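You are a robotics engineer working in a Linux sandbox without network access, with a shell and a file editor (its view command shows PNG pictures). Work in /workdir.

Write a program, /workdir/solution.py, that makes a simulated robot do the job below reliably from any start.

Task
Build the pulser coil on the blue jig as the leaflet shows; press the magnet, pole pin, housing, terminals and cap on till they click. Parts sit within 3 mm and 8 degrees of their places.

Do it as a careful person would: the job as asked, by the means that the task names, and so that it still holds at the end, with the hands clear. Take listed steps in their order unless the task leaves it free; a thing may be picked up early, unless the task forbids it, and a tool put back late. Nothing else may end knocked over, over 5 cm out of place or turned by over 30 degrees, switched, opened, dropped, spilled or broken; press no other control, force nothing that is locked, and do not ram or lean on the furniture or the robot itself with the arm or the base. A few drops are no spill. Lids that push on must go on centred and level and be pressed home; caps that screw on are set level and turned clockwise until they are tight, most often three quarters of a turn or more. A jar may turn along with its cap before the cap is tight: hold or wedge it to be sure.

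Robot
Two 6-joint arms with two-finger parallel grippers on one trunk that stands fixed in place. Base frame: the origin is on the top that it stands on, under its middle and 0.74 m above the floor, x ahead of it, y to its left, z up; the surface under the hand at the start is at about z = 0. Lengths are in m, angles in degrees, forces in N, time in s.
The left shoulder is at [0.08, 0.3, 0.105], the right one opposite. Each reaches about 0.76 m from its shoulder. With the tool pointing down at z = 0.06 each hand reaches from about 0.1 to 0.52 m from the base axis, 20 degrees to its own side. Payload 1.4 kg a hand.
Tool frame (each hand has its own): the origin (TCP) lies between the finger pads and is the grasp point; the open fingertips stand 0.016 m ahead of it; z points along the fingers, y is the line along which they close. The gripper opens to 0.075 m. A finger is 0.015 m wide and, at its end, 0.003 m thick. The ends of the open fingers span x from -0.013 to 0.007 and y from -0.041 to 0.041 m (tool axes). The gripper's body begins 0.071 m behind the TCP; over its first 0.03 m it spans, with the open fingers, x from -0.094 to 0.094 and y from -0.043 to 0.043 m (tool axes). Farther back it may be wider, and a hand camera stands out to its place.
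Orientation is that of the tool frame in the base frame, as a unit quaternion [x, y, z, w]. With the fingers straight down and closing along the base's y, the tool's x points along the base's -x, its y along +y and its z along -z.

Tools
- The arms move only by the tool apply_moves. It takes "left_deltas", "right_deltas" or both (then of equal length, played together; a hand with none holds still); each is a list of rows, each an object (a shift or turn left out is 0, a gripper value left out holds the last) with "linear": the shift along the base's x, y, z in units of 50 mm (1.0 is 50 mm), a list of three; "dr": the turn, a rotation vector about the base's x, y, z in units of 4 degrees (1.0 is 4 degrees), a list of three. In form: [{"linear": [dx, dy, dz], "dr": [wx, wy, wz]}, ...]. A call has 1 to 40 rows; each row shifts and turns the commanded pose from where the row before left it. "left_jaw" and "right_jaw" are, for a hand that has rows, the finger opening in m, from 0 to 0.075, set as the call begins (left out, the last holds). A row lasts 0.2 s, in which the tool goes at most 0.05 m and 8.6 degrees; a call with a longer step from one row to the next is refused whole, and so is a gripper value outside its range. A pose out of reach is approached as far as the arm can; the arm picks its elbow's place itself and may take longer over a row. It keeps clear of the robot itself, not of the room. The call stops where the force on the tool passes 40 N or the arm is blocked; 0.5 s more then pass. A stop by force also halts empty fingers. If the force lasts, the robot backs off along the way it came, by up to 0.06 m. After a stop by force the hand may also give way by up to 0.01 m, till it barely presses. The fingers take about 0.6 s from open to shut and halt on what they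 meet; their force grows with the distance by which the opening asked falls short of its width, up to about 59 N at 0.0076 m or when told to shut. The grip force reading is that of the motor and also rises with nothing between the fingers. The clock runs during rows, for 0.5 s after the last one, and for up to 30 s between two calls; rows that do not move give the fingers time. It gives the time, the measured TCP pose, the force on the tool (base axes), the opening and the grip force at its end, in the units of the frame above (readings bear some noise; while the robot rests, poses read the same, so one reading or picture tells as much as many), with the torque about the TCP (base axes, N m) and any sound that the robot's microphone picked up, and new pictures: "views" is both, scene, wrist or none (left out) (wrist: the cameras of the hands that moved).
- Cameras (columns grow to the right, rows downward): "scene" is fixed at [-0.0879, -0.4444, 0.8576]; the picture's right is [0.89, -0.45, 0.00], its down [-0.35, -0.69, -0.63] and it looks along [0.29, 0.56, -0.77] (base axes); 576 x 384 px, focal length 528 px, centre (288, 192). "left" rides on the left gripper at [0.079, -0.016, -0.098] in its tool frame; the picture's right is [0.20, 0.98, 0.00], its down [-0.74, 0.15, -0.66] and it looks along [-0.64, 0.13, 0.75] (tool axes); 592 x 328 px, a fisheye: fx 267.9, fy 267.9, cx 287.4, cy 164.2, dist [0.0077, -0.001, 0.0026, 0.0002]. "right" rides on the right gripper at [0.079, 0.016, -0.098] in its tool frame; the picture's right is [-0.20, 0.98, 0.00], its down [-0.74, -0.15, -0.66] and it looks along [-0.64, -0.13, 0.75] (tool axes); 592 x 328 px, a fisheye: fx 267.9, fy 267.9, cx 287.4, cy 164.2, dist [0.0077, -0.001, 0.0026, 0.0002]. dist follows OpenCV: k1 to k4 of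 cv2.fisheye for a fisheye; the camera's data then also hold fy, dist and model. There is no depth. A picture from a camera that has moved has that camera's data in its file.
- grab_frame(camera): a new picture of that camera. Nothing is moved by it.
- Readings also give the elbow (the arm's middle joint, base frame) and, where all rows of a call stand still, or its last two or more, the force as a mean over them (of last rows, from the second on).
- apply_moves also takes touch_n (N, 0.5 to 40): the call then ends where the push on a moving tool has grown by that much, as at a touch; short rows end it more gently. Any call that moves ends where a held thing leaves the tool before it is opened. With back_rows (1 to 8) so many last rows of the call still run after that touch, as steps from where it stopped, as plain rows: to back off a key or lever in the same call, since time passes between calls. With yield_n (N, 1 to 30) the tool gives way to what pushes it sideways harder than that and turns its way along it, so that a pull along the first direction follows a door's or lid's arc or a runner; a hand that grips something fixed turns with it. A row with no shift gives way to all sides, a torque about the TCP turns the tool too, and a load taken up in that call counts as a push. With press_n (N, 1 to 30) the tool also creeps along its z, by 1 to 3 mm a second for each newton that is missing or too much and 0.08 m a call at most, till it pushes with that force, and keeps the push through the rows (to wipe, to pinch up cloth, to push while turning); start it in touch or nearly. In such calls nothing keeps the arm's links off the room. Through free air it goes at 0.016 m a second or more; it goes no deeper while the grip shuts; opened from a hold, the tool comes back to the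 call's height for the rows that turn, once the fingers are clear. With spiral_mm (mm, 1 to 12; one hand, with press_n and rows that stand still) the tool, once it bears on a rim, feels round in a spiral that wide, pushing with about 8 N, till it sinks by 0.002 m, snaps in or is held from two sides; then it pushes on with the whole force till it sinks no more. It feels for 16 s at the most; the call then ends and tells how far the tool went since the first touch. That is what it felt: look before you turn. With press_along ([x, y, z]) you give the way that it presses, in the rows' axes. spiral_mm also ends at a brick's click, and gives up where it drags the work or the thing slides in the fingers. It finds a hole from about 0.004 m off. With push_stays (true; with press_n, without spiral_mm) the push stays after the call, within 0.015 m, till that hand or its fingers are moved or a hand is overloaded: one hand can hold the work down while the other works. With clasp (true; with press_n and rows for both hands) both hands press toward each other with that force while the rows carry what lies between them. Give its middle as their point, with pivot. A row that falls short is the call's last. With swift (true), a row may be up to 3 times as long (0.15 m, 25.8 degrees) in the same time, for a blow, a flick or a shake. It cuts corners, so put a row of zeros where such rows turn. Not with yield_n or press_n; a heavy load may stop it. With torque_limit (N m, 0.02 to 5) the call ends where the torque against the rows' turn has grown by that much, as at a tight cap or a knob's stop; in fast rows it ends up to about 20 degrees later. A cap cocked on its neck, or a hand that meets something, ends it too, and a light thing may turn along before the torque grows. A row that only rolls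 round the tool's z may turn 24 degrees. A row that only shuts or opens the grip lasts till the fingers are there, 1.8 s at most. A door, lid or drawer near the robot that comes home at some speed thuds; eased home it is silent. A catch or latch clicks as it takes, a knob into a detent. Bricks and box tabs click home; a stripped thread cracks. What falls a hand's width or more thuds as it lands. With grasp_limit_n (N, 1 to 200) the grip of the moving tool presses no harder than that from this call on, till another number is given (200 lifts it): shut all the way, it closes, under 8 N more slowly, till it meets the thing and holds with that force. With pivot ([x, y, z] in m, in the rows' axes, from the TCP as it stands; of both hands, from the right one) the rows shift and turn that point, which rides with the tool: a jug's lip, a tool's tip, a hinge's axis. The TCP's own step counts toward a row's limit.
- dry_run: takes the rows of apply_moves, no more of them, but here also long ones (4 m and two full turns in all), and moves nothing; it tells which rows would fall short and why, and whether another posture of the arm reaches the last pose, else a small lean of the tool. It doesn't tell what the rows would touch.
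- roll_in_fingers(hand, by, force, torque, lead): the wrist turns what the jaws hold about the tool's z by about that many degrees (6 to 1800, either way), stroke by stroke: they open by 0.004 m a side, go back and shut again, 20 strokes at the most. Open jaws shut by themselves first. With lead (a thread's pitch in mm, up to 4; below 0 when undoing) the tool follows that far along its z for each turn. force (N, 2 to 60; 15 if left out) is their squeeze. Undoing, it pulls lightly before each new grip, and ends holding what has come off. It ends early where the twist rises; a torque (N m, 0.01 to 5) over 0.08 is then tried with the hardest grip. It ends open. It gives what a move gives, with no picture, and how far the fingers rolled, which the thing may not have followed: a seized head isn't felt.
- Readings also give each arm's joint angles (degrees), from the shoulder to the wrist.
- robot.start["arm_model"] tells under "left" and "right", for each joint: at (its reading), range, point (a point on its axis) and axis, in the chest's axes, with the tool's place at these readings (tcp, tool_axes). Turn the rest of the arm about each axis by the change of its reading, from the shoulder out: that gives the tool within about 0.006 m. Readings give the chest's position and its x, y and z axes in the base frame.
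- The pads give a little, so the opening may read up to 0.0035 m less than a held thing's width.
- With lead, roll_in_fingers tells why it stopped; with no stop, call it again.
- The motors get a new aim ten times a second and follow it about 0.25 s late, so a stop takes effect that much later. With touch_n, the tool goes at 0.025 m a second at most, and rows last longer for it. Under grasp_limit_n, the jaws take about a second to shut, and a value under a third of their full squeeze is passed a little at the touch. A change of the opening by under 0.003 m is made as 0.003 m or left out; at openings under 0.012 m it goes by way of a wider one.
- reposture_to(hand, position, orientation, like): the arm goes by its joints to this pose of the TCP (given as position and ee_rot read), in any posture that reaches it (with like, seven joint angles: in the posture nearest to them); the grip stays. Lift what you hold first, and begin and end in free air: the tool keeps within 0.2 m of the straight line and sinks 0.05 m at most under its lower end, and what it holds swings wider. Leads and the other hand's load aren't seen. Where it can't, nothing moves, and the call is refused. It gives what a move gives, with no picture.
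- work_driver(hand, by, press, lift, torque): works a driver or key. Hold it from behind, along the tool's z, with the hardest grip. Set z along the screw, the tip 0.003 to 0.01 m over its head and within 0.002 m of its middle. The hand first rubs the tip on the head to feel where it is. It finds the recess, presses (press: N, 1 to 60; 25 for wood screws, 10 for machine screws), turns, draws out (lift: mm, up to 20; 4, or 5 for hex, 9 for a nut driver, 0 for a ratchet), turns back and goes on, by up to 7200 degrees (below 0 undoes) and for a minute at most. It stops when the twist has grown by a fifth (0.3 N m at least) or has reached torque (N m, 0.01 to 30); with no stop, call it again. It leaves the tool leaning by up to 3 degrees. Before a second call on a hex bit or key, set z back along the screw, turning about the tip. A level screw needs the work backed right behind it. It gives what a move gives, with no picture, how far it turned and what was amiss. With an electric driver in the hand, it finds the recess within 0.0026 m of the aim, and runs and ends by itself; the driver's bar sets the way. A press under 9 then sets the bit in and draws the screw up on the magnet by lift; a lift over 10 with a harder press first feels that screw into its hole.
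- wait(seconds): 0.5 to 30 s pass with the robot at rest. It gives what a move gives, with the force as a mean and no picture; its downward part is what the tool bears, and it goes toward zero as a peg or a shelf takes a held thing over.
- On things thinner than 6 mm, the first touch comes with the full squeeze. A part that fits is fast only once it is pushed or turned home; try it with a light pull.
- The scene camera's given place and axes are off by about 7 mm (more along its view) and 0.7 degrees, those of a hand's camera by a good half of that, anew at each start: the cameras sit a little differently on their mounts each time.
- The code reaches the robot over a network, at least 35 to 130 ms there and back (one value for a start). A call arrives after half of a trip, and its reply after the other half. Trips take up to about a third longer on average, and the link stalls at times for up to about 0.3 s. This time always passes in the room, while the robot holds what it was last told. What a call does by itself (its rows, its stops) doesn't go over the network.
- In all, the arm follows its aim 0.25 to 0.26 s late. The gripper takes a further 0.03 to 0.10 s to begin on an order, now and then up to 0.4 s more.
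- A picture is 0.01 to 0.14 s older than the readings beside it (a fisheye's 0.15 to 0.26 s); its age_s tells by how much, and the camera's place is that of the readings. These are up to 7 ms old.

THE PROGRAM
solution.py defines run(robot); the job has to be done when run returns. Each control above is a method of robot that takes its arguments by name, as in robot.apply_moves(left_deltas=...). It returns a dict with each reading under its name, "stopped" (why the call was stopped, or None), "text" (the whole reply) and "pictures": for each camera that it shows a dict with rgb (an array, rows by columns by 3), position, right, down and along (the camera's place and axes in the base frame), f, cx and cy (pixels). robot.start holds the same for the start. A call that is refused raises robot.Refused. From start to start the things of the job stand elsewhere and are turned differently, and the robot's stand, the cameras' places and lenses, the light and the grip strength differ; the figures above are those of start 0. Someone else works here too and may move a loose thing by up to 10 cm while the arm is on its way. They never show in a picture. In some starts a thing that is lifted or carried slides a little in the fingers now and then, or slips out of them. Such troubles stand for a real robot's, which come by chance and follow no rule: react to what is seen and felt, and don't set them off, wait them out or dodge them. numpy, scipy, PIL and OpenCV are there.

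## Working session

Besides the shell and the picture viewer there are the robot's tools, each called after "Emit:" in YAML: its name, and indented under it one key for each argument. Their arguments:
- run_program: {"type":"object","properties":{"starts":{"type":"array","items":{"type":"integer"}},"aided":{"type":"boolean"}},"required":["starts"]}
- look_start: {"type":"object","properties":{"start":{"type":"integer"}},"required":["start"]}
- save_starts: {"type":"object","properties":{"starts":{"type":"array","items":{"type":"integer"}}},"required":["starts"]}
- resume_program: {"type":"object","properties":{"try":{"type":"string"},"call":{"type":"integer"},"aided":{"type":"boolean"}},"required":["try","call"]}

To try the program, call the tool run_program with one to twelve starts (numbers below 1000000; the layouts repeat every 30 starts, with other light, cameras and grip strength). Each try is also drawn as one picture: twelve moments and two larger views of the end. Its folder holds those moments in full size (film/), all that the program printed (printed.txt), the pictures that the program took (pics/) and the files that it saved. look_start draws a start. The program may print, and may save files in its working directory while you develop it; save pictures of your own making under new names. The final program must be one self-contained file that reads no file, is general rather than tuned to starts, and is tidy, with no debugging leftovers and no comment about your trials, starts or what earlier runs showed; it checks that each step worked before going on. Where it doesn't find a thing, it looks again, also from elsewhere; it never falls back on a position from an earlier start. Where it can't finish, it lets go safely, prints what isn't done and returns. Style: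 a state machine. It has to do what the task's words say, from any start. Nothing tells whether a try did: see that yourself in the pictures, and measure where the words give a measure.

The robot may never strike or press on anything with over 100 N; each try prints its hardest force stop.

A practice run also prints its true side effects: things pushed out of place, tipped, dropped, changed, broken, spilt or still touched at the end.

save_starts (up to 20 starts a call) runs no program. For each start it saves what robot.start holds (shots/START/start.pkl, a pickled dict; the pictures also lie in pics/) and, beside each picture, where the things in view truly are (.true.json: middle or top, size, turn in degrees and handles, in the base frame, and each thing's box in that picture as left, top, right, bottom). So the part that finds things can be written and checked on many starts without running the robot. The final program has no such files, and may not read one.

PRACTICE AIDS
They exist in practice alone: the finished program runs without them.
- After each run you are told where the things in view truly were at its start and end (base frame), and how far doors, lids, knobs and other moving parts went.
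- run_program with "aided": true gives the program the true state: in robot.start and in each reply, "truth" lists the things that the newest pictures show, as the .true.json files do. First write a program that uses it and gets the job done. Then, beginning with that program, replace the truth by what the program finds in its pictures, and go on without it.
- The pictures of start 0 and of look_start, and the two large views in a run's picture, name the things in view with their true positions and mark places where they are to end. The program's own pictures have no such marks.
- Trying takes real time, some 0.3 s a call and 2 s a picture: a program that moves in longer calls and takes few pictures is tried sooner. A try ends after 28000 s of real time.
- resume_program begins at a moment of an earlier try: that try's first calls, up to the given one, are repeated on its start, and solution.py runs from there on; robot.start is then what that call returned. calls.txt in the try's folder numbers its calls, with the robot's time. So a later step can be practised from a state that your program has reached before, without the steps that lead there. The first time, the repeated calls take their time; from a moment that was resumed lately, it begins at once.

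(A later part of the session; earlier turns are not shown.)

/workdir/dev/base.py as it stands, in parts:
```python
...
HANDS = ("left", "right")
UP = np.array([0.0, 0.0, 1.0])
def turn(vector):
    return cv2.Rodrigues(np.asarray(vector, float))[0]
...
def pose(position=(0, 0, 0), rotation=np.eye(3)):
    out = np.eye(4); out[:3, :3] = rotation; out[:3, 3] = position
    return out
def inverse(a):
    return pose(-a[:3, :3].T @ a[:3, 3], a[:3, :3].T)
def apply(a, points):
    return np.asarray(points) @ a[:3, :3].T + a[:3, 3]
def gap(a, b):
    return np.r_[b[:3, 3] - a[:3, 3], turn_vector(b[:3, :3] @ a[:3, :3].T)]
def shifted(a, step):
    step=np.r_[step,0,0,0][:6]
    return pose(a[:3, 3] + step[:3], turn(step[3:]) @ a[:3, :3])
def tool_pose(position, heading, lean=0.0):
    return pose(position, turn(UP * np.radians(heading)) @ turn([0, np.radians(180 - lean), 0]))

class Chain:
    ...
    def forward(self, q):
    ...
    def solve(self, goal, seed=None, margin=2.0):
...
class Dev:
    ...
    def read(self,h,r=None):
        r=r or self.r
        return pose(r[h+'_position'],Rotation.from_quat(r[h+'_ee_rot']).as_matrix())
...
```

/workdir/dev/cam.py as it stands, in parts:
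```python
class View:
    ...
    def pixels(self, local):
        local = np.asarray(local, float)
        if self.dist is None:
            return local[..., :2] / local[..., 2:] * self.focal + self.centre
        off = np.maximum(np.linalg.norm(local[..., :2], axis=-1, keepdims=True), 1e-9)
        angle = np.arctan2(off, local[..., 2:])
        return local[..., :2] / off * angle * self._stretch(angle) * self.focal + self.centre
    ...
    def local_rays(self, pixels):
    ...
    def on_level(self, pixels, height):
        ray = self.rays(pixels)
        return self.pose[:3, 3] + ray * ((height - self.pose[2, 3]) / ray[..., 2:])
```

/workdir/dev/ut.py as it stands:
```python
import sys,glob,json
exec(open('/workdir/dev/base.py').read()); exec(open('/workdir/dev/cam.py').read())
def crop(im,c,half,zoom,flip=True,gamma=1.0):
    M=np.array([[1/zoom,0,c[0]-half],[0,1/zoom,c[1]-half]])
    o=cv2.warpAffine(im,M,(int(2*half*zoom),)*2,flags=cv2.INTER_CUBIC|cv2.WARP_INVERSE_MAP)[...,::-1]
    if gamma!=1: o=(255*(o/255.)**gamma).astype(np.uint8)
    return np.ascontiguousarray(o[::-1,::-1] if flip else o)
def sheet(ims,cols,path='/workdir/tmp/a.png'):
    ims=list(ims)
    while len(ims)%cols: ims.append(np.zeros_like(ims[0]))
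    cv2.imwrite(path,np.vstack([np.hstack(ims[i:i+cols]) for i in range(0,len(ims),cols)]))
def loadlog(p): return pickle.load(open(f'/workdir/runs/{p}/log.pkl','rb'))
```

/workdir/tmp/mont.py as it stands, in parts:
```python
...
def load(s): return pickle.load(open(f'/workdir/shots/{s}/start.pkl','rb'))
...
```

View /workdir/tmp/a.png

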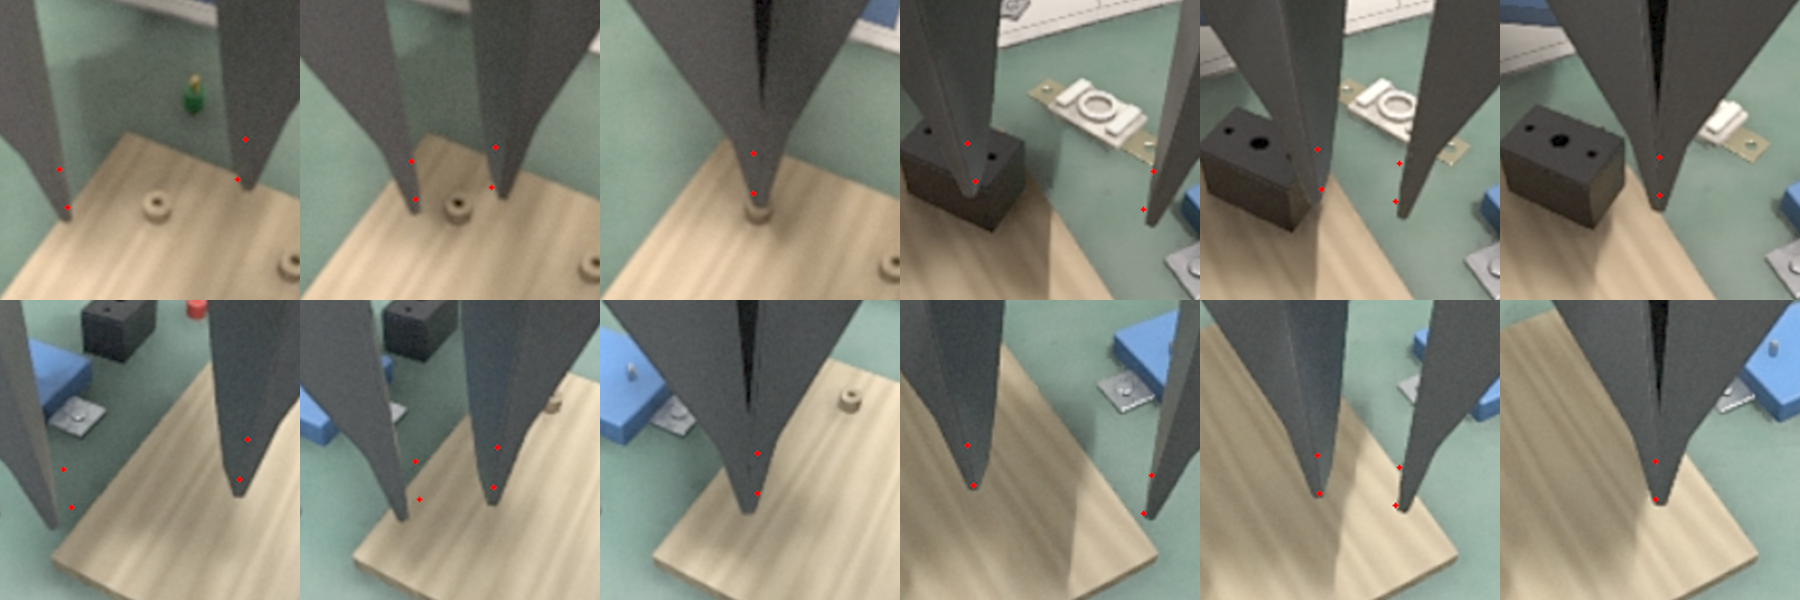

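View /workdir/tmp/b.png

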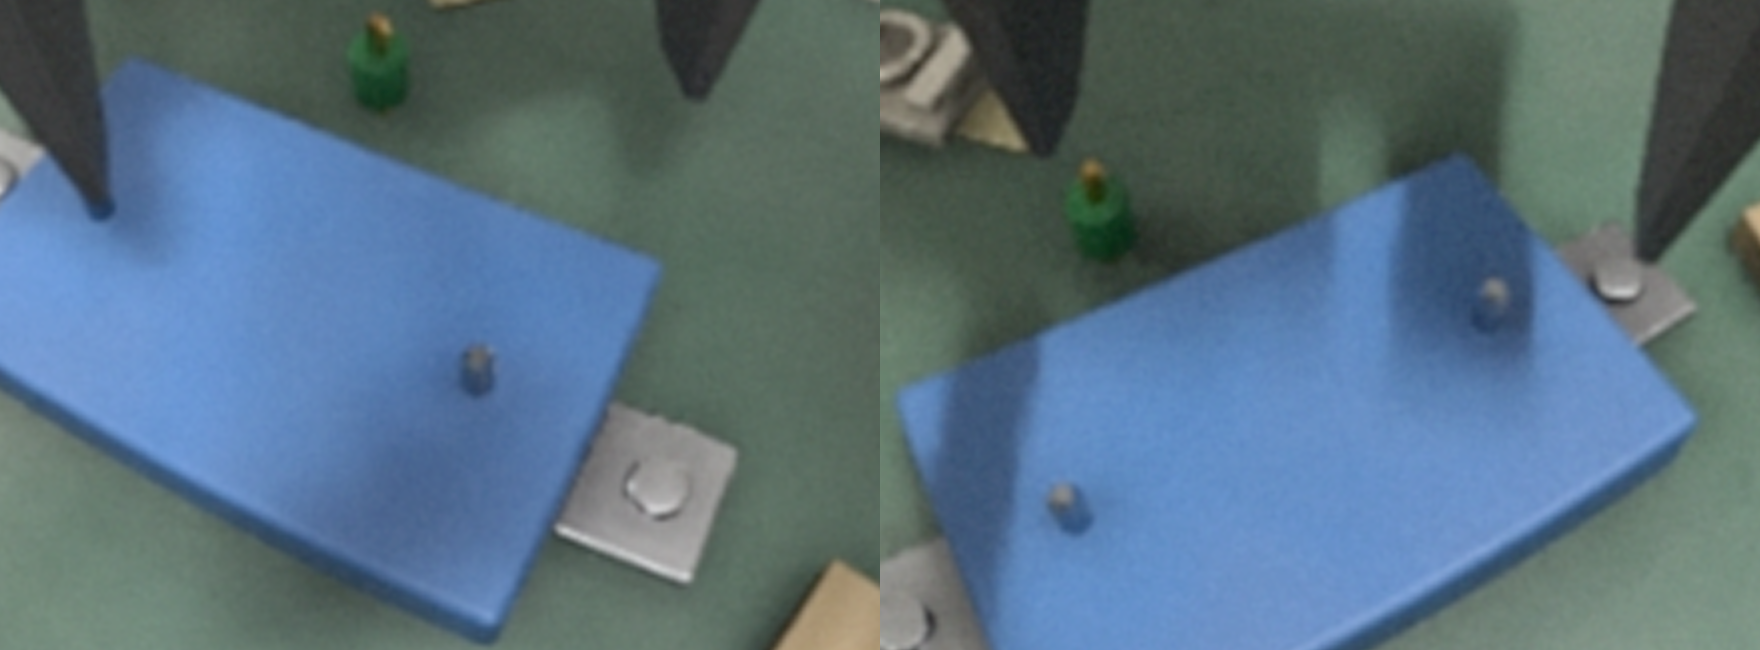

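```bash
cd /workdir; cat > dev/fit.py <<'E'
MM = 0.001
RUN = 5
def unit(v):
    return v / np.maximum(np.linalg.norm(v, axis=-1, keepdims=True), 1e-12)

class Shape:
    def __init__(self, pitch=3.0):
        self.pitch = pitch
        self.solids = []
        self.points = np.zeros((0, RUN, 3)); self.steps = np.zeros((0, RUN, 3))
        self.bulge = np.zeros(0); self.tags = np.zeros(0, int); self.count=0
    def _wire(self, corners, bulge=0.0):
        corners = np.asarray(corners) * MM
        self.points = np.r_[self.points, ((corners[1:] + corners[:-1]) / 2).reshape(-1, RUN, 3)]
        self.steps = np.r_[self.steps, np.diff(corners, axis=0).reshape(-1, RUN, 3)]
        n=(len(corners) - 1) // RUN
        self.bulge = np.r_[self.bulge, np.full(n, bulge * MM)]
        self.tags = np.r_[self.tags, np.full(n, self.count)]; self.count+=1
    def line(self, a, b, radius=0.0):
        runs = max(1, round(np.linalg.norm(np.subtract(b, a)) / self.pitch+.0123))
        for bulge in ([radius, -radius] if radius else [0.0]):
            self._wire(np.linspace(a, b, runs * RUN + 1), bulge)
        return self
    def circle(self, width, z, x=0.0, radius=0.0):
        runs = max(6, round(np.pi * width / self.pitch))
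        a = np.linspace(0, 2 * np.pi, runs * RUN + 1)
        for bulge in ([radius, -radius] if radius else [0.0]):
            self._wire(np.c_[x + width / 2 * np.cos(a), width / 2 * np.sin(a), np.full_like(a, z)], bulge)
        return self
    def solid(self, corners, shrink=0.0):
        from scipy.spatial import ConvexHull
        planes = ConvexHull(np.asarray(corners, float) * MM).equations
        planes = planes[np.unique(planes.round(6), axis=0, return_index=True)[1]]
        planes[:, 3] += shrink * MM
        self.solids.append(planes)
        return self
    def block(self, length, width, low, high, x=0.0, radius=0.0):
        a, b = length / 2 - radius, width / 2 - radius
        ring = [(x - a, -b), (x + a, -b), (x + a, b), (x - a, b)]
        for p, q in zip(ring, ring[1:] + ring[:1]):
            for z in (low + radius, high - radius):
                self.line((*p, z), (*q, z), radius)
            self.line((*p, low + radius), (*p, high - radius), radius)
        return self.solid([(*p, z) for p in ring for z in (low+radius, high-radius)], 0.03)
    def drum(self, width, low, high, x=0.0, sides=True, rims=(True,True)):
        if rims[0]: self.circle(width, low, x)
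        if rims[1]: self.circle(width, high, x)
        if sides: self.line((x, 0, low), (x, 0, high), width / 2)
        a = np.arange(20) * np.pi / 10
        return self.solid([(x + width / 2 * np.cos(t), width / 2 * np.sin(t), z) for t in a for z in (low, high)], 0.03)
    def hides(self, eye, points, beyond=0.0, grow=0.0):
        hidden = np.zeros(points.shape[:-1], bool)
        for planes in self.solids:
            start = planes[:, :3] @ eye + planes[:, 3] - grow
            rate = (points - eye) @ planes[:, :3].T
            cross = -start / np.where(np.abs(rate) < 1e-12, 1e-12, rate)
            enter = np.where(rate < 0, cross, 0).max(-1)
            leave = np.where(rate >= 0, cross, 9).min(-1)
            hidden |= (enter < leave) & (enter < 1 + beyond)
        return hidden

class Outline:
    def __init__(self, view, shape, place, blockers=()):
        eye = inverse(place)[:3, 3]
        points = shape.points + unit(np.cross(shape.steps, shape.points - eye)) * shape.bulge[:, None, None]
        thin=(shape.bulge!=0)&(np.abs(shape.bulge)<1.6*MM)
        seen = ~shape.hides(eye, points, thin[:,None]*1.0)
        local = apply(place, points)
        for other, where, grow in blockers:
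            back = inverse(where)
            seen &= ~other.hides(back[:3, 3], apply(back, local), grow=grow)
        at = view.pixels(local)
        seen &= ((at > 3) & (at < np.array(view.rgb.shape[1::-1]) - 4)).all(-1) & (local[..., 2] > 0)
        if view.dist is not None: seen &= np.linalg.norm(at-view.centre,axis=-1)<280
        keep = seen.all(1)
        self.view, self.points, self.at, self.index = view, points[keep], at[keep], np.flatnonzero(keep)
        along = view.pixels(apply(place, self.points + shape.steps[keep] * 0.01)) - self.at
        self.length = np.linalg.norm(along, axis=-1).sum(1) * 100
        self.normal = unit(along[..., ::-1] * [1, -1])
    def slopes(self, offsets, cubic=True):
        spots = (self.at[:, :, None] + offsets).astype(np.float32)
        flat = spots.reshape(-1, spots.shape[2], 2)
        total = 0
        for k, image in enumerate(self.view.grad()):
            got = cv2.remap(image, flat, None, cv2.INTER_CUBIC if cubic else cv2.INTER_LINEAR).reshape(*spots.shape[:3], -1)
            total = total + np.einsum('grsc,gr->gsc', got, self.normal[..., k].astype(np.float32))
        return total / RUN
    def nearest_edges(self, reach):
        s = np.arange(-np.ceil(reach * 2.5+.5), np.ceil(reach * 2.5+.5) + 0.1, 0.5)
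        power = np.linalg.norm(self.slopes(self.normal[:, :, None] * s[:, None]), axis=-1)
        a, b, c = power[:, :-2], power[:, 1:-1], power[:, 2:]
        merit = np.where((b >= a) & (b > c), np.sqrt(b) * np.exp(-0.5 * (s[1:-1] / reach) ** 2), 0)
        k = merit.argmax(1); g = np.arange(len(k))
        a, b, c = a[g, k], b[g, k], c[g, k]
        found = merit[g, k] > 0
        offset = s[1:-1][k] + 0.25 * (a - c) / np.minimum(a - 2 * b + c, -1e-6)
        return np.where(found, offset, 0), np.where(found, b, 0)
    def shift(self, place):
        return ((self.view.pixels(apply(place, self.points)) - self.at) * self.normal).sum(-1).mean(1)
    def sweep(self, reach, step=1.0, soft=8.0):
        s = np.arange(-reach, reach + 0.1, step)
        grid = np.stack(np.meshgrid(s, s), -1).reshape(-1, 2)
        power = np.linalg.norm(self.slopes(grid,False), axis=-1)
        score = self.length @ (power / (power + soft)) / self.length.sum()
        return grid, score

def _grad(self):
    if getattr(self,'_g',None) is None:
        im=getattr(self,'work',None)
        if im is None: im=self.rgb.astype(np.float32)
        im=cv2.GaussianBlur(im,(0,0),getattr(self,'blur',0.6))
        self._g=[cv2.Sobel(im,-1,1,0,ksize=1)/2,cv2.Sobel(im,-1,0,1,ksize=1)/2]
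    return self._g
View.grad=_grad

def refine(terms, sigma, x0=None, reaches=(3, 2, 1.5, 1, 1, 1), noise=0.35):
    """terms(x) -> [(view, shape, place, blockers)]"""
    sigma = np.asarray(sigma, float)
    x = np.zeros(len(sigma)) if x0 is None else np.array(x0, float)
    for reach in reaches:
        lines = [Outline(*t) for t in terms(x)]
        use=[i for i,o in enumerate(lines) if len(o.at)]
        if not use: return x,np.zeros((len(x),)*2),0,lines
        offset, power = (np.concatenate(v) for v in zip(*[lines[i].nearest_edges(reach) for i in use]))
        length = np.concatenate([lines[i].length for i in use])
        jac=[]
        for e in np.eye(len(x)):
            t=terms(x + e * 1e-6)
            jac.append(np.concatenate([lines[i].shift(t[i][2]) for i in use]) / 1e-6)
        jac=np.array(jac).T
        base = np.minimum(length / 6, 1.5) * power ** 2 / (power ** 2 + 25) / noise ** 2
        step = np.zeros(len(x))
        for scale in (reach, reach*.7, reach*.5, reach*.5):
            agree = 1 / (1 + ((offset - jac @ step) / scale) ** 2)**1.5
            weight = base * agree
            info = jac.T @ (jac * weight[:, None])
            step = np.linalg.solve(info + np.diag(sigma ** -2), jac.T @ (weight * offset) - x / sigma ** 2)
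        x = x + step
    score = (length * agree * power ** 2 / (power ** 2 + 25)).sum() / length.sum()
    return x, info, score, lines

def draw(view, lines, c, half, zoom, gamma=.8, cols=((0,255,255),(255,0,255),(0,0,255),(255,255,0)),text=None):
    im=crop(view.rgb,c,half,zoom,False,gamma)
    for k,o in enumerate(lines):
        for p in o.at[:,::2].reshape(-1,2):
            u=np.round((p-c+half)*zoom).astype(int)
            if (u>=0).all() and (u<len(im)-1).all(): im[u[1],u[0]]=cols[k%4]
            if zoom>=4: cv2.circle(im,tuple(int(a) for a in u),1,cols[k%4],-1)
    if view.dist is not None: im=np.ascontiguousarray(im[::-1,::-1])
    if text: cv2.putText(im,text,(3,14),0,.5,(0,255,255),1,cv2.LINE_AA)
    return im

def fit_dims(make, d0, items, iters=6, sig=None, reach=1.0):
    """items: [view, place, blockers]; joint fit of dimensions and poses"""
    d=np.array(d0,float); sig=np.full(len(d),2.0) if sig is None else np.array(sig,float)
    for it in range(iters):
        S=make(d); Ss=[make(d+e*1e-4) for e in np.eye(len(d))]
        H=np.diag(sig**-2.);g=-(d-d0)/sig**2;back=[];res=[]
        for item in items:
            v,T,bl=item
            o=Outline(v,S,T,bl);off,pw=o.nearest_edges(reach*(2 if it<iters//3 else 1))
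            eye=inverse(T)[:3,3];J=[]
            for s in Ss:
                p=(s.points+unit(np.cross(s.steps,s.points-eye))*s.bulge[:,None,None])[o.index]
                J.append(((v.pixels(apply(T,p))-o.at)*o.normal).sum(-1).mean(1)/1e-4)
            J=np.array(J).T
            P=np.array([o.shift(shifted(T,e*1e-6))/1e-6 for e in np.eye(6)]).T
            w=np.minimum(o.length/6,1.5)*pw**2/(pw**2+25)/.35**2/(1+(off/(1.2 if it<iters//3 else .6))**2)**1.5
            A=P.T@(P*w[:,None])+np.diag([1e4]*3+[100]*3);B=P.T@(J*w[:,None]);a=P.T@(w*off)
            H+=J.T@(J*w[:,None])-B.T@np.linalg.solve(A,B);g+=J.T@(w*off)-B.T@np.linalg.solve(A,a)
            back.append((A,B,a));res.append(np.median(np.abs(off)))
        dd=np.linalg.solve(H,g);d+=dd
        for item,(A,B,a) in zip(items,back): item[1]=shifted(item[1],np.linalg.solve(A,a-B@dd))
    print('dims',d.round(2),'+-',np.sqrt(np.diag(np.linalg.inv(H))).round(2),'med res',np.mean(res).round(3))
    return d
E
echo "exec(open('/workdir/dev/fit.py').read())" >> dev/ut.py
cat > tmp/j1.py <<'E'
exec(open('dev/ut.py').read())
for s in (2,3,24,26,22,0):
    v=View(pickle.load(open(f'shots/{s}/start.pkl','rb'))['pictures']['scene'])
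    im=v.rgb.astype(np.float32)+8
    b=np.log(im[...,2]/np.sqrt(im[...,1]*im[...,0]))
    n,lab,st,ce=cv2.connectedComponentsWithStats((b>0.25).astype(np.uint8))
    for k in range(1,n):
        if st[k,4]>400:
            P=v.on_level(np.argwhere(lab==k)[:,::-1],0.012)
            if P[:,0].mean()<.42: print(s,np.round(np.hstack(cv2.minAreaRect((P[:,:2]*1000).astype(np.float32))),1),np.median(b[lab==k]))
E
python3 tmp/j1.py
```

```text
2 [341.9 -33.3  67.1 105.8   0. ] 0.48493698
3 [351.7   1.7 106.3  68.7  89.1] 0.48872197
24 [345.7  16.1 106.5  69.4  89.4] 0.55079365
26 [348.6  16.5  69.4 106.5   0.2] 0.6191327
26 [-43.9  -0.9 126.9  33.7   2.9] 0.2687376
22 [306.2 -36.6 107.   67.7  89.5] 0.4674121
0 [224.7 840.5 208.3  94.7   3.9] 0.4532404
0 [-191.6  583.2   55.1  300.6   18.1] 0.25747898
0 [245.3  14.1 112.1  70.6  88.8] 0.63017684
```

```bash
cd /workdir; cat > tmp/j2.py <<'E'
exec(open('dev/ut.py').read())
def mk(d): return Shape(5).block(d[0],d[1],-d[2],0,radius=d[3])
d0=[102,64,16,1.0]
J=mk(d0)
items=[];meta=[]
for s in (0,3,22):
    L=loadlog(f'005_start{s}')
    yp=min([t for t in L[0]['r']['truth'] if t['name']=='yellow plug'],key=lambda t:t['centre'][1])['centre']
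    W=pose([yp[0]-.051,yp[1]-.322,.016],turn(UP*np.pi/2))
    for l in L:
        if l['tag'] not in('cal','step0'): continue
        for c,p in l['r']['pictures'].items():
            if c=='scene': continue
            v=View(p);T=inverse(v.pose)@W
            im=v.rgb.astype(np.float32)+8
            b=np.clip(np.log(im[...,2]/np.sqrt(im[...,1]*im[...,0])),0,.5)*200
            vb=View(p);vb.work=b;vb.blur=2
            best=None
            for roll in (-5,0,5):
                T1=shifted(T,np.r_[0,0,0,unit(T[:3,3])*np.radians(roll)])
                g,sc=Outline(vb,J,T1).sweep(44,2)
                if best is None or sc.max()>best[0]: best=(sc.max(),g[sc.argmax()],T1)
            _,sh,T=best
            R=turn(np.cross(unit(T[:3,3]),v.local_rays(v.pixels(T[:3,3])+sh)));T=pose(rotation=R)@T
            vb._g=None;vb.blur=1
            x,info,sc,lines=refine(lambda x:[(vb,J,shifted(T,x),())],[.01]*3+[.08]*3,reaches=(6,4,3,2,2))
            T=shifted(T,x)
            items.append([v,T,()]);meta.append((s,c,l['r'],W,L[0]['r']['arm_model'][c],l['cmd'][c]))
d=fit_dims(mk,d0,items,iters=12,sig=[.001,3,3,.5])
J=mk(d);ims=[];out=[]
for (v,T,_),m in zip(items,meta):
    x,info,sc,lines=refine(lambda x:[(v,J,shifted(T,x),())],[.01]*3+[.08]*3,reaches=(1,1,1))
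    ims.append(draw(v,lines,v.pixels(T[:3,3]),110,2,text=f'{sc:.2f}'))
    r={k:a for k,a in m[2].items() if k!='pictures'}
    out.append(dict(s=m[0],h=m[1],r=r,W=m[3],model=m[4],cmd=m[5],T=shifted(T,x),info=info,told=v.told,sc=sc))
print(np.round([o['sc'] for o in out],2));print(np.sqrt(np.diag(np.linalg.inv(info))))
pickle.dump(out,open('tmp/cal.pkl','wb'))
sheet(ims[::13],4)
E
time python3 tmp/j2.py
```

```text
dims [102.    62.54  16.21   1.6 ] +- [0.   0.03 0.03 0.01] med res 0.318
[0.31 0.5  0.54 0.53 0.63 0.51 0.56 0.48 0.57 0.57 0.59 0.57 0.44 0.49 0.6  0.52 0.5  0.56 0.6  0.55 0.52 0.62 0.61 0.52 0.7  0.63 0.45 0.48 0.58 0.56 0.53 0.4  0.61
 0.57 0.37 0.51 0.53 0.59 0.47 0.55 0.47 0.53 0.54 0.58 0.58 0.46 0.49 0.57 0.56 0.62 0.48 0.42 0.57 0.57 0.5  0.51 0.52 0.53 0.48 0.44 0.57 0.49 0.59 0.53 0.53 0.54
 0.52 0.58 0.31 0.42 0.49 0.57 0.63 0.46 0.52 0.55 0.6  0.54 0.56 0.53 0.51 0.5  0.58 0.52 0.49 0.56 0.43 0.54 0.58 0.49 0.48 0.57 0.57 0.49 0.44 0.53 0.58 0.5  0.59
 0.53 0.57 0.58]
[0.0001 0.0001 0.0001 0.0042 0.0026 0.0017]
real	0m18.096s
user	0m18.955s
sys	0m1.242s
```

View /workdir/tmp/a.png

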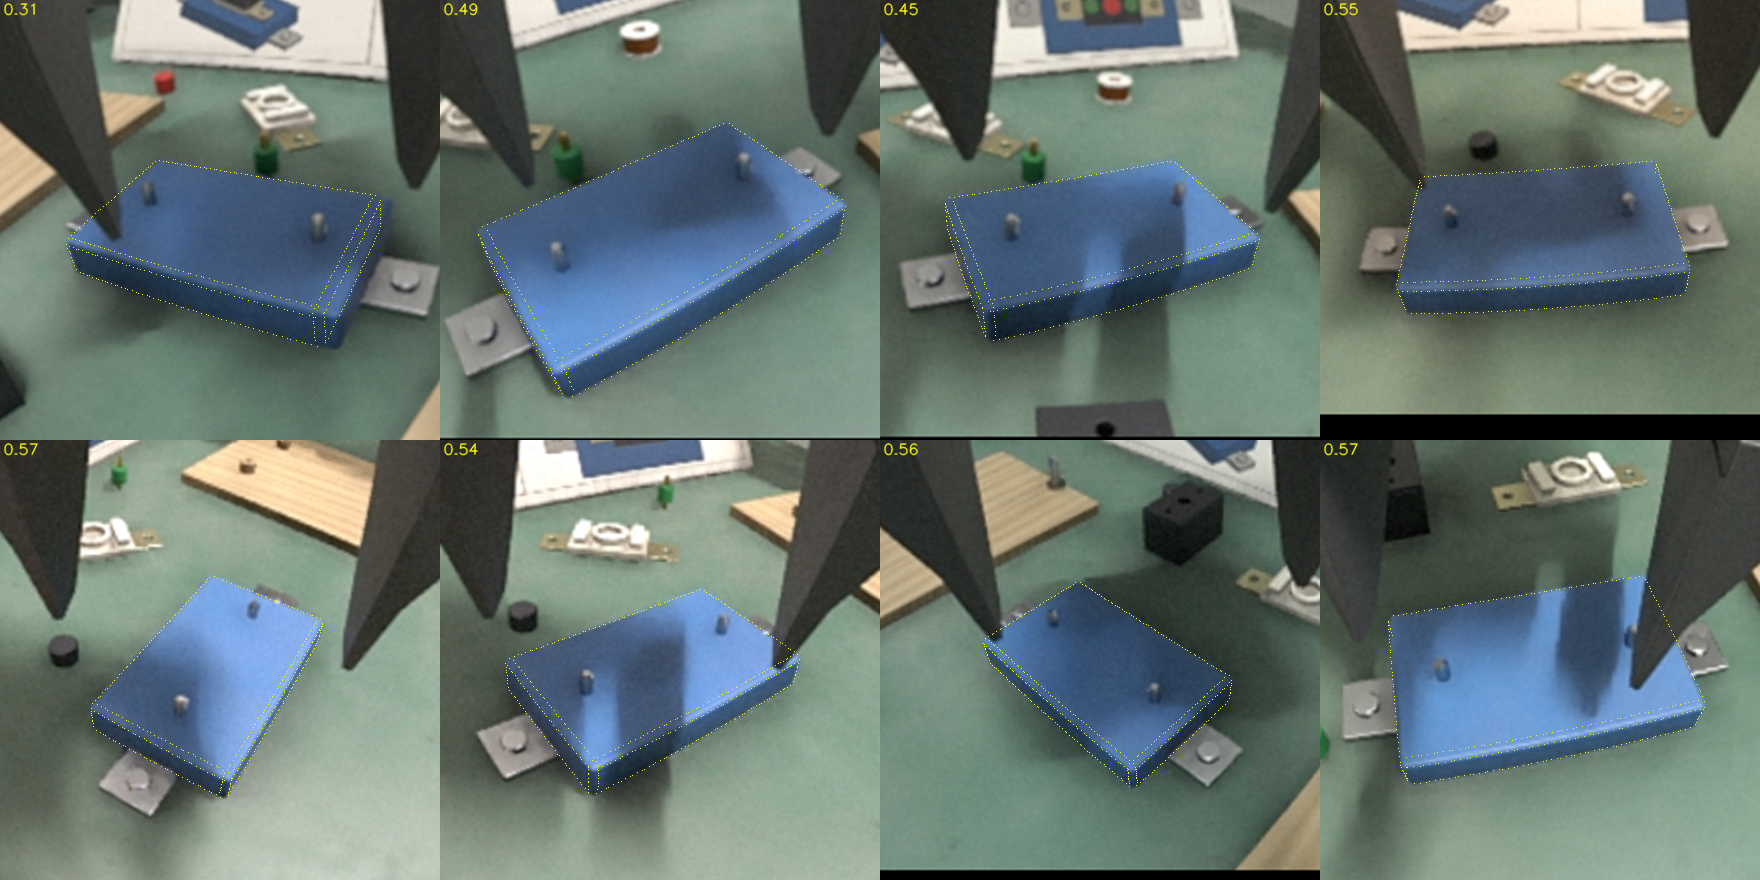

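```bash
cd /workdir; python3 - <<'E'
s=open('dev/fit.py').read()
a=s.index('class Shape:');b=s.index('    def hides(')
s=s[:a]+'''class Shape:
    def __init__(self, pitch=3.0, creases=True):
        self.pitch, self.creases = pitch, creases
        self.solids = []
        self.points = self.steps = self.outward = np.zeros((0, RUN, 3))
        self.radius = np.zeros(0); self.tags = np.zeros(0, int); self.count=0
    def _wire(self, corners, radius, outward):
        corners = np.asarray(corners) * MM
        runs = lambda a: ((a[1:] + a[:-1]) / 2).reshape(-1, RUN, 3)
        self.points = np.r_[self.points, runs(corners)]
        self.outward = np.r_[self.outward, unit(runs(np.broadcast_to(outward, corners.shape)))]
        self.steps = np.r_[self.steps, np.diff(corners, axis=0).reshape(-1, RUN, 3)]
        n=(len(corners) - 1) // RUN
        self.radius = np.r_[self.radius, np.full(n, radius * MM)]
        self.tags = np.r_[self.tags, np.full(n, self.count)]; self.count+=1
        return self
    def line(self, a, b, radius=0.0, outward=(0, 0, 0)):
        runs = max(1, round(np.linalg.norm(np.subtract(b, a)) / self.pitch+.0123))
        return self._wire(np.linspace(a, b, runs * RUN + 1), radius, outward)
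    def circle(self, width, z, x=0.0, bevel=0.0, facing=1):
        a = np.linspace(0, 2 * np.pi, max(6, round(np.pi * width / self.pitch)) * RUN + 1)
        out = np.c_[np.cos(a), np.sin(a), 0 * a]
        return self._wire(out * (width / 2 - bevel) + [x, 0, z - facing * bevel], bevel, out + facing * UP)
    def solid(self, corners):
        from scipy.spatial import ConvexHull
        planes = ConvexHull(np.asarray(corners, float) * MM).equations
        planes = planes[np.unique(planes.round(6), axis=0, return_index=True)[1]]
        self.solids.append(planes + [0, 0, 0, 0.03 * MM])
        return self
    def block(self, length, width, low, high, x=0.0, bevel=0.0):
        signs = np.array([(a, b, c) for a in (-1, 1) for b in (-1, 1) for c in (-1, 1)])
        middle, half = np.array([x, 0, (low + high) / 2]), np.array([length, width, high - low]) / 2
        for p in signs:
            for q in signs:
                if (q - p).sum() == 2 and (q >= p).all():
                    self.line(middle + p * (half - bevel), middle + q * (half - bevel), bevel, p + q)
        return self.solid(middle + signs * (half - 0.3 * bevel))
    def drum(self, width, low, high, x=0.0, bevel=0.0):
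        self.circle(width, low, x, bevel, -1).circle(width, high, x, bevel)
        for side in (-1, 1):
            self.line((x, 0, low + bevel), (x, 0, high - bevel), side * width / 2)
        r, a = width / 2 - 0.3 * bevel, np.arange(20) * np.pi / 10
        return self.solid([(x + r * np.cos(t), r * np.sin(t), z) for t in a for z in (low + 0.3 * bevel, high - 0.3 * bevel)])
    def contour(self, eye):
        side = unit(np.cross(self.steps, self.points - eye))
        lean = (side * self.outward).sum(-1, keepdims=True)
        crease = (np.abs(lean) < 0.707) & self.outward.any(-1, keepdims=True)
        way = np.where(crease, self.outward, np.where(lean < 0, -side, side))
        return self.points + way * self.radius[:, None, None], crease[..., 0]
'''+s[b:]
s=s.replace('''        points = shape.points + unit(np.cross(shape.steps, shape.points - eye)) * shape.bulge[:, None, None]
        thin=(shape.bulge!=0)&(np.abs(shape.bulge)<1.6*MM)
        seen = ~shape.hides(eye, points, thin[:,None]*1.0)
''','''        points, crease = shape.contour(eye)
        seen = ~shape.hides(eye, points) & (shape.creases | ~crease)
''').replace("(s.points+unit(np.cross(s.steps,s.points-eye))*s.bulge[:,None,None])[o.index]","s.contour(eye)[0][o.index]")
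open('dev/fit.py','w').write(s)
E
sed -i 's/Shape(5).block(d\[0\],d\[1\],-d\[2\],0,radius=d\[3\])/Shape(5,False).block(d[0],d[1],-d[2],0,bevel=d[3])/; s/d0=\[102,64,16,1.0\]/d0=[102,62.5,16,1.0]/' tmp/j2.py; python3 tmp/j2.py
cat > tmp/j3.py <<'E'
exec(open('dev/ut.py').read())
from scipy.optimize import least_squares
O=pickle.load(open('tmp/cal.pkl','rb'))
for s in (0,3,22):
  for h in HANDS:
    S=[o for o in O if o['s']==s and o['h']==h and o['sc']>.6]
    ch=Chain(S[0]['model'],np.array([0,0,.105]))
    for o in S:
        o['q']=np.radians(np.array(o['r'][h+'_joint angles'])[Chain.REAL])
        o['tool']=pose(o['r'][h+'_position'],Rotation.from_quat(o['r'][h+'_ee_rot']).as_matrix())
    U=np.r_[[1e3]*3,[57.3]*3]
    M=[inverse(ch.forward(o['q'])[0])@o['told'] for o in S]
    M0=shifted(M[0],np.mean([gap(M[0],m) for m in M],0))
    print(s,h,len(S),'fk-vs-read',(np.std([gap(ch.forward(o['q'])[0],o['tool']) for o in S],0)*U).round(2),'cam-vs-fk',(np.std([gap(M0,m) for m in M],0)*U).round(2),'cam-vs-read',(np.std([gap(M0,inverse(o['tool'])@o['told']) for o in S],0)*U).round(2))
    def res(x,raw=False):
        W=shifted(S[0]['W'],np.r_[x[12:15],0,0,0]);out=[]
        for o in S:
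            q=ch.solve(o['told']@inverse(M0),o['q'],-5)
            T=inverse(ch.forward(q+x[:6])[0]@shifted(M0,x[6:12]))@W
            Tm=o['T'].copy();Tm[:3,3]*=1+x[15]
            out.append(gap(Tm,T)*U)
        if raw: return np.array(out)
        return np.r_[(np.array(out)/[.3,.3,.3,.3,.3,.3]).ravel(),x/np.r_[[.05]*6,[.003]*3,[.007]*3,[.005]*3,.03]]
    f=least_squares(res,np.zeros(16),x_scale=.001,loss='soft_l1',diff_step=None,max_nfev=8)
    print('   dq',np.degrees(f.x[:6]).round(2),'mount',(f.x[6:12]*U).round(2),'jig',(f.x[12:15]*1e3).round(1),'scale',f.x[15].round(4),'rms',res(f.x,True).std(0).round(2))
E
python3 tmp/j3.py
```

```text
dims [102.    62.4   15.53   0.89] +- [0.   0.05 0.11 0.18] med res 0.117
[0.59 0.66 0.77 0.62 0.88 0.65 0.79 0.68 0.77 0.82 0.78 0.79 0.56 0.77 0.83 0.69 0.75 0.75 0.77 0.78 0.67 0.74 0.82 0.76 0.85 0.86 0.73 0.64 0.74 0.83 0.78 0.67 0.73
 0.79 0.51 0.73 0.65 0.83 0.66 0.74 0.66 0.74 0.71 0.77 0.76 0.65 0.73 0.73 0.7  0.8  0.7  0.58 0.78 0.77 0.75 0.77 0.72 0.72 0.76 0.59 0.78 0.73 0.88 0.72 0.81 0.78
 0.71 0.8  0.54 0.73 0.76 0.7  0.87 0.69 0.8  0.77 0.81 0.74 0.73 0.78 0.66 0.63 0.76 0.57 0.72 0.8  0.57 0.75 0.81 0.72 0.74 0.75 0.76 0.77 0.77 0.76 0.79 0.75 0.86
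 0.72 0.79 0.81]
[0.0001 0.0001 0.0001 0.0072 0.0035 0.0023]
0 left 17 fk-vs-read [0.18 0.2  0.21 0.06 0.05 0.06] cam-vs-fk [0.32 0.53 0.18 0.06 0.04 0.05] cam-vs-read [0.32 0.54 0.24 0.06 0.04 0.05]
   dq [ 0.03 -0.03 -0.19 -0.25  0.12 -0.14] mount [-4.67  3.94  2.75 -0.05 -0.13  0.11] jig [-7.2  3.4  3.8] scale 0.0007 rms [0.99 0.67 0.85 0.57 0.69 0.53]
0 right 15 fk-vs-read [0.24 0.21 0.19 0.06 0.07 0.03] cam-vs-fk [0.61 0.27 0.19 0.04 0.06 0.03] cam-vs-read [0.51 0.2  0.08 0.05 0.06 0.03]
   dq [-0.32  0.13  0.15  0.1   0.13  0.07] mount [ 1.27 -2.36  3.29  0.03  0.09  0.09] jig [-9.8  6.9  3.7] scale 0.0003 rms [0.93 1.37 1.56 0.63 0.81 0.72]
3 left 15 fk-vs-read [0.29 0.18 0.27 0.07 0.06 0.05] cam-vs-fk [0.45 0.37 0.23 0.03 0.07 0.04] cam-vs-read [0.42 0.29 0.16 0.04 0.04 0.04]
   dq [-0.25  0.3   0.5   0.53  0.1  -0.18] mount [-2.64 -1.98  0.61  0.12  0.24  0.19] jig [-10.1 -14.8   0.9] scale 0.0018 rms [1.28 3.41 1.94 0.75 0.78 1.23]
3 right 16 fk-vs-read [0.19 0.18 0.27 0.06 0.06 0.07] cam-vs-fk [0.19 0.41 0.21 0.04 0.05 0.04] cam-vs-read [0.2  0.45 0.2  0.04 0.05 0.04]
   dq [-0.03 -0.04 -0.17 -0.2   0.17 -0.15] mount [-2.56 -1.36  1.86  0.03 -0.1  -0.14] jig [-10.8  -1.2   1.5] scale 0.0003 rms [0.83 0.67 1.03 0.8  0.35 0.33]
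22 left 16 fk-vs-read [0.15 0.25 0.24 0.07 0.05 0.05] cam-vs-fk [0.67 0.36 0.21 0.08 0.05 0.03] cam-vs-read [0.61 0.33 0.2  0.08 0.05 0.05]
   dq [-0.3   0.14  0.28  0.3   0.18 -0.18] mount [ 5.87 -2.64 -0.96  0.05  0.2   0.19] jig [-13.3 -14.2   0.2] scale -0.0008 rms [1.7  2.3  2.22 1.28 0.64 1.12]
22 right 15 fk-vs-read [0.23 0.15 0.23 0.04 0.07 0.07] cam-vs-fk [0.46 0.44 0.23 0.05 0.08 0.05] cam-vs-read [0.4  0.4  0.13 0.03 0.07 0.05]
   dq [-0.18  0.16  0.2   0.16  0.2  -0.09] mount [-6.17 -1.69  4.13  0.05  0.04 -0.08] jig [-9.4  8.2  3. ] scale 0.0014 rms [1.16 2.36 3.02 2.82 1.44 1.88]
```

```bash
cd /workdir; cat > tmp/j3.py <<'E'
exec(open('dev/ut.py').read())
O=pickle.load(open('tmp/cal.pkl','rb'))
U=np.r_[[1e3]*3,[57.3]*3]
def gn(res,n,it=5):
    x=np.zeros(n)
    for _ in range(it):
        r=res(x);J=np.array([(res(x+e*1e-6)-r)/1e-6 for e in np.eye(n)]).T
        w=1/np.sqrt(1+(r/3)**2)
        H=J.T@(J*w[:,None]);x=x-np.linalg.solve(H,J.T@(w*r))
    return x,np.linalg.inv(H)
if __name__=='__main__':
 for s in (0,3,22):
  for h in HANDS:
    S=[o for o in O if o['s']==s and o['h']==h and o['sc']>.6]
    ch=Chain(S[0]['model'],np.array([0,0,.105]))
    for o in S:
        o['tool']=pose(o['r'][h+'_position'],Rotation.from_quat(o['r'][h+'_ee_rot']).as_matrix())
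        o['q']=ch.solve(o['tool'],np.radians(np.array(o['r'][h+'_joint angles'])[Chain.REAL]),-5)
        o['L']=np.linalg.cholesky(np.linalg.inv(np.linalg.inv(o['info'])+np.diag([.0002]*3+[.001]*3)**2)).T
    M=[inverse(o['tool'])@o['told'] for o in S]
    M0=shifted(M[0],np.mean([gap(M[0],m) for m in M],0))
    f=lambda x:np.r_[np.ravel([gap(shifted(o['tool']@shifted(M0,x[:6]),x[6:]),o['told'])*U for o in S]),x]
    x,_=gn(f,12);print(s,h,'told: tool-frame',((M0[:3,3]+x[:3])*1e3).round(1),'base-frame',(x[6:]*U).round(2),f(x)[:-12].reshape(-1,6).std(0).round(2))
    def res(x,raw=False):
        W=shifted(S[0]['W'],np.r_[x[12:15],0,0,0]);out=[]
        for o in S:
            T=inverse(ch.forward(o['q']+x[:6])[0]@shifted(M0,x[6:12]))@W
            Tm=o['T'].copy();Tm[:3,3]*=1+x[15]
            out.append(gap(Tm,T)*U if raw else o['L']@gap(Tm,T))
        if raw: return np.array(out)
        return np.r_[np.ravel(out),x/np.r_[[.05]*6,[.003]*3,[.007]*3,[.005]*3,.03]]
    x,C=gn(res,16,8)
    print('   dq',np.degrees(x[:6]).round(2),'mount',(x[6:12]*U).round(2),'jig',(x[12:15]*1e3).round(1),'scale',x[15].round(4),'mad',(1.5*np.median(np.abs(res(x,True)),0)).round(2))
 print((np.sqrt(np.diag(C))*np.r_[[57.3]*6,U,[1e3]*3,100]).round(2))
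E
python3 tmp/j3.py
```

```text
0 left told: tool-frame [ 78.8 -16.5 -98.1] base-frame [ 1.12 -0.18  0.3  -0.07 -0.04 -0.03] [0.13 0.16 0.16 0.05 0.04 0.04]
   dq [-1.43 -0.55  1.76 -2.71  0.68 -3.62] mount [-2.56  2.    2.23 -0.17 -0.37  0.  ] jig [ 2.1  8.6 -0.5] scale -0.0015 mad [0.64 0.28 0.62 0.41 0.32 0.19]
0 right told: tool-frame [ 78.7  16.3 -97.4] base-frame [-0.42  0.7  -0.26 -0.06 -0.03 -0.05] [0.12 0.14 0.09 0.04 0.05 0.03]
   dq [-0.83 -0.76  1.45  0.91 -0.71  1.09] mount [ 2.85 -1.89  1.49  0.17 -0.21  0.11] jig [-15.8  -2.3   4.8] scale 0.0059 mad [0.4  0.2  0.78 0.31 0.46 0.29]
3 left told: tool-frame [ 78.5 -16.4 -98.9] base-frame [ 0.29  0.86 -0.49  0.01 -0.02  0.06] [0.12 0.13 0.13 0.04 0.04 0.04]
   dq [-1.58  0.51  0.62  3.4  -0.55 -2.77] mount [ 0.29  0.21 -8.01  0.18  0.21  0.04] jig [-18.1   5.5   4.9] scale 0.0125 mad [1.34 0.4  0.92 0.44 0.6  0.25]
3 right told: tool-frame [ 78.6  16.2 -98. ] base-frame [-0.67 -0.27 -0.75  0.02 -0.03  0.01] [0.15 0.13 0.15 0.05 0.04 0.04]
   dq [ 0.08 -0.26  0.96 -1.04  1.07 -3.02] mount [-0.87 -0.2  -1.17  0.13 -0.67 -0.05] jig [-7.9 -5.  -0.1] scale 0.0056 mad [0.26 0.32 0.57 0.22 0.41 0.3 ]
22 left told: tool-frame [ 77.8 -16.2 -96.8] base-frame [-0.85 -0.66  0.69  0.08  0.11  0.04] [0.17 0.11 0.16 0.04 0.04 0.04]
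   dq [-1.05  0.05  0.84  3.   -0.2  -3.88] mount [ 7.84 -1.45 -5.6  -0.39  0.1   0.09] jig [-19.6   6.5   1.6] scale 0.0055 mad [0.77 0.45 0.9  0.63 0.5  0.38]
22 right told: tool-frame [ 78.5  16.3 -98.9] base-frame [ 0.75 -0.11 -1.76  0.07  0.08  0.07] [0.15 0.16 0.13 0.03 0.04 0.04]
   dq [-0.57 -0.94  2.17  0.75  0.59 -2.3 ] mount [-5.46  0.39  1.49  0.24 -0.02 -0.08] jig [-17.   -6.6   2.6] scale -0.0036 mad [0.3  0.29 0.48 0.41 0.22 0.2 ]
[0.23 0.15 0.27 0.23 0.06 0.45 0.42 0.83 0.81 0.08 0.08 0.38 1.09 1.12 1.03 0.31]
```

```bash
cd /workdir; cat > tmp/j4.py <<'E'
__name__='x'
exec(open('tmp/j3.py').read())
def grav(ch,q):
    T,J,P=ch.forward(q);A=J[3:].T
    ms=[(1,(P[1]+P[2])/2,1.2),(2,(P[2]+P[3])/2,.9),(3,(P[3]+P[4])/2,.45),(4,P[5],.35),(5,apply(T,[-.03,0,-.09]),.75)]
    return np.array([sum(A[j]@np.cross(c-P[j],-UP*9.8*m) for k,c,m in ms if k>=j) for j in range(6)])
for s in (0,3,22):
  for h in HANDS:
    S=[o for o in O if o['s']==s and o['h']==h]
    ch=Chain(S[0]['model'],np.array([0,0,.105]));prev=None
    for o in S:
        o['tool']=pose(o['r'][h+'_position'],Rotation.from_quat(o['r'][h+'_ee_rot']).as_matrix())
        o['q']=ch.solve(o['tool'],np.radians(np.array(o['r'][h+'_joint angles'])[Chain.REAL]),-5)
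        o['L']=np.linalg.cholesky(np.linalg.inv(np.linalg.inv(o['info'])+np.diag([.0002]*3+[.001]*3)**2)).T
        if prev is None: prev=tool_pose([0.3,0.25 if h=='left' else -.25,0.12],0)
        o['dir']=np.tanh(np.degrees(ch.solve(o['cmd'],o['q'],-5)-ch.solve(shifted(o['cmd'],gap(o['cmd'],prev)*.3),o['q'],-5)));prev=o['cmd']
        o['g']=grav(ch,o['q'])
    S=[o for o in S if o['sc']>.6]
    M=[inverse(o['tool'])@o['told'] for o in S]
    M0=shifted(M[0],np.mean([gap(M[0],m) for m in M],0))
    gm=np.mean([o['g'] for o in S],0)
    def res(x,raw=False):
        W=shifted(S[0]['W'],np.r_[x[12:15]+[-.01,0,0],0,0,0]);out=[]
        for o in S:
            T=inverse(ch.forward(o['q']+x[:6]+x[16:22]*o['dir']+x[22:28]*(o['g']-gm)+x[28:34]*np.tanh(o['g']/.05)*[0,0,0,1,1,1])[0]@shifted(M0,x[6:12]))@W
            Tm=o['T'].copy();Tm[:3,3]*=1+x[15]
            out.append(gap(Tm,T)*U if raw else o['L']@gap(Tm,T))
        if raw: return np.array(out)
        return np.r_[np.ravel(out),x/np.r_[[.05]*6,[.003]*3,[.007]*3,[.005]*3,.03,[.01]*6,[.01]*6,[.01]*6]]
    x,C=gn(res,34,6);D=np.degrees
    print(s,h,'dq',D(x[:6]).round(2),'mount',(x[6:12]*U).round(2),'jig',(x[12:15]*1e3).round(1),'scale',x[15].round(4),'mad',(1.5*np.median(np.abs(res(x,True)),0)).round(2))
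    print('    dir',D(x[16:22]).round(2),'flex',D(x[22:28]).round(2),'play',D(x[31:34]).round(2))
print(gm,np.std([o['g'] for o in S],0))
E
python3 tmp/j4.py
```

```text
0 left dq [-1.08 -0.29  0.7  -1.85  0.67 -3.29] mount [-1.83  2.38  0.01 -0.13 -0.39 -0.02] jig [11.   6.9  3.5] scale 0.0054 mad [0.21 0.37 0.43 0.43 0.31 0.18]
    dir [-0.12  0.02  0.02  0.01  0.01 -0.01] flex [ 0.    0.06  0.27 -0.14 -0.21  0.01] play [0.05 0.06 0.18]
0 right dq [-1.16  0.13 -0.16  1.57 -0.59  0.81] mount [ 3.44 -1.92 -2.82 -0.   -0.13  0.11] jig [-2.3  0.1 10. ] scale 0.0117 mad [0.21 0.23 0.55 0.27 0.52 0.17]
    dir [-0.17 -0.04  0.02  0.02 -0.08 -0.1 ] flex [ 0.   -0.06 -0.36 -0.26 -0.29 -0.  ] play [ 0.16 -0.08 -0.02]
3 left dq [-1.49  1.57 -0.54  2.31 -0.5  -2.66] mount [-0.42  0.05 -3.62  0.15  0.3   0.05] jig [-4.4  1.  -0.5] scale 0.0081 mad [0.38 0.4  0.82 0.49 0.33 0.25]
    dir [-0.28  0.07  0.05 -0.04 -0.16 -0.23] flex [ 0.   -0.08  0.73 -0.46  0.65 -0.  ] play [ 1.04  0.12 -0.1 ]
3 right dq [ 0.43  0.03  0.77 -1.2   1.07 -2.66] mount [-0.56 -0.07 -3.58  0.19 -0.63 -0.05] jig [ 0.6 -2.4  0.4] scale 0.0099 mad [0.35 0.29 0.46 0.3  0.43 0.32]
    dir [-0.08 -0.05 -0.03 -0.02 -0.   -0.02] flex [ 0.    0.02  0.04 -0.14 -0.21 -0.  ] play [ 0.08  0.02 -0.06]
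22 left dq [-0.6   0.72 -0.    3.12 -0.12 -3.45] mount [ 7.27 -1.09 -6.46 -0.33  0.15  0.07] jig [-10.4   2.9   2. ] scale 0.0029 mad [0.32 0.26 0.92 0.59 0.37 0.48]
    dir [-0.16 -0.07 -0.02 -0.01 -0.03 -0.15] flex [ 0.    0.06  0.6  -0.18 -0.01  0.  ] play [0.11 0.02 0.08]
22 right dq [-1.06 -0.24  1.2   1.    0.56 -2.73] mount [-4.38  0.72 -0.53  0.23 -0.07 -0.1 ] jig [-3.4 -6.3  3.7] scale 0.004 mad [0.31 0.26 0.35 0.38 0.3  0.18]
    dir [-0.18 -0.    0.    0.02 -0.15 -0.  ] flex [ 0.    0.01  0.26 -0.26 -0.28 -0.  ] play [ 0.1  -0.08 -0.02]
[ 0.      6.8255  5.0894  0.1834 -0.0142 -0.    ] [0.     0.9109 0.1422 0.1319 0.0539 0.0002]
```

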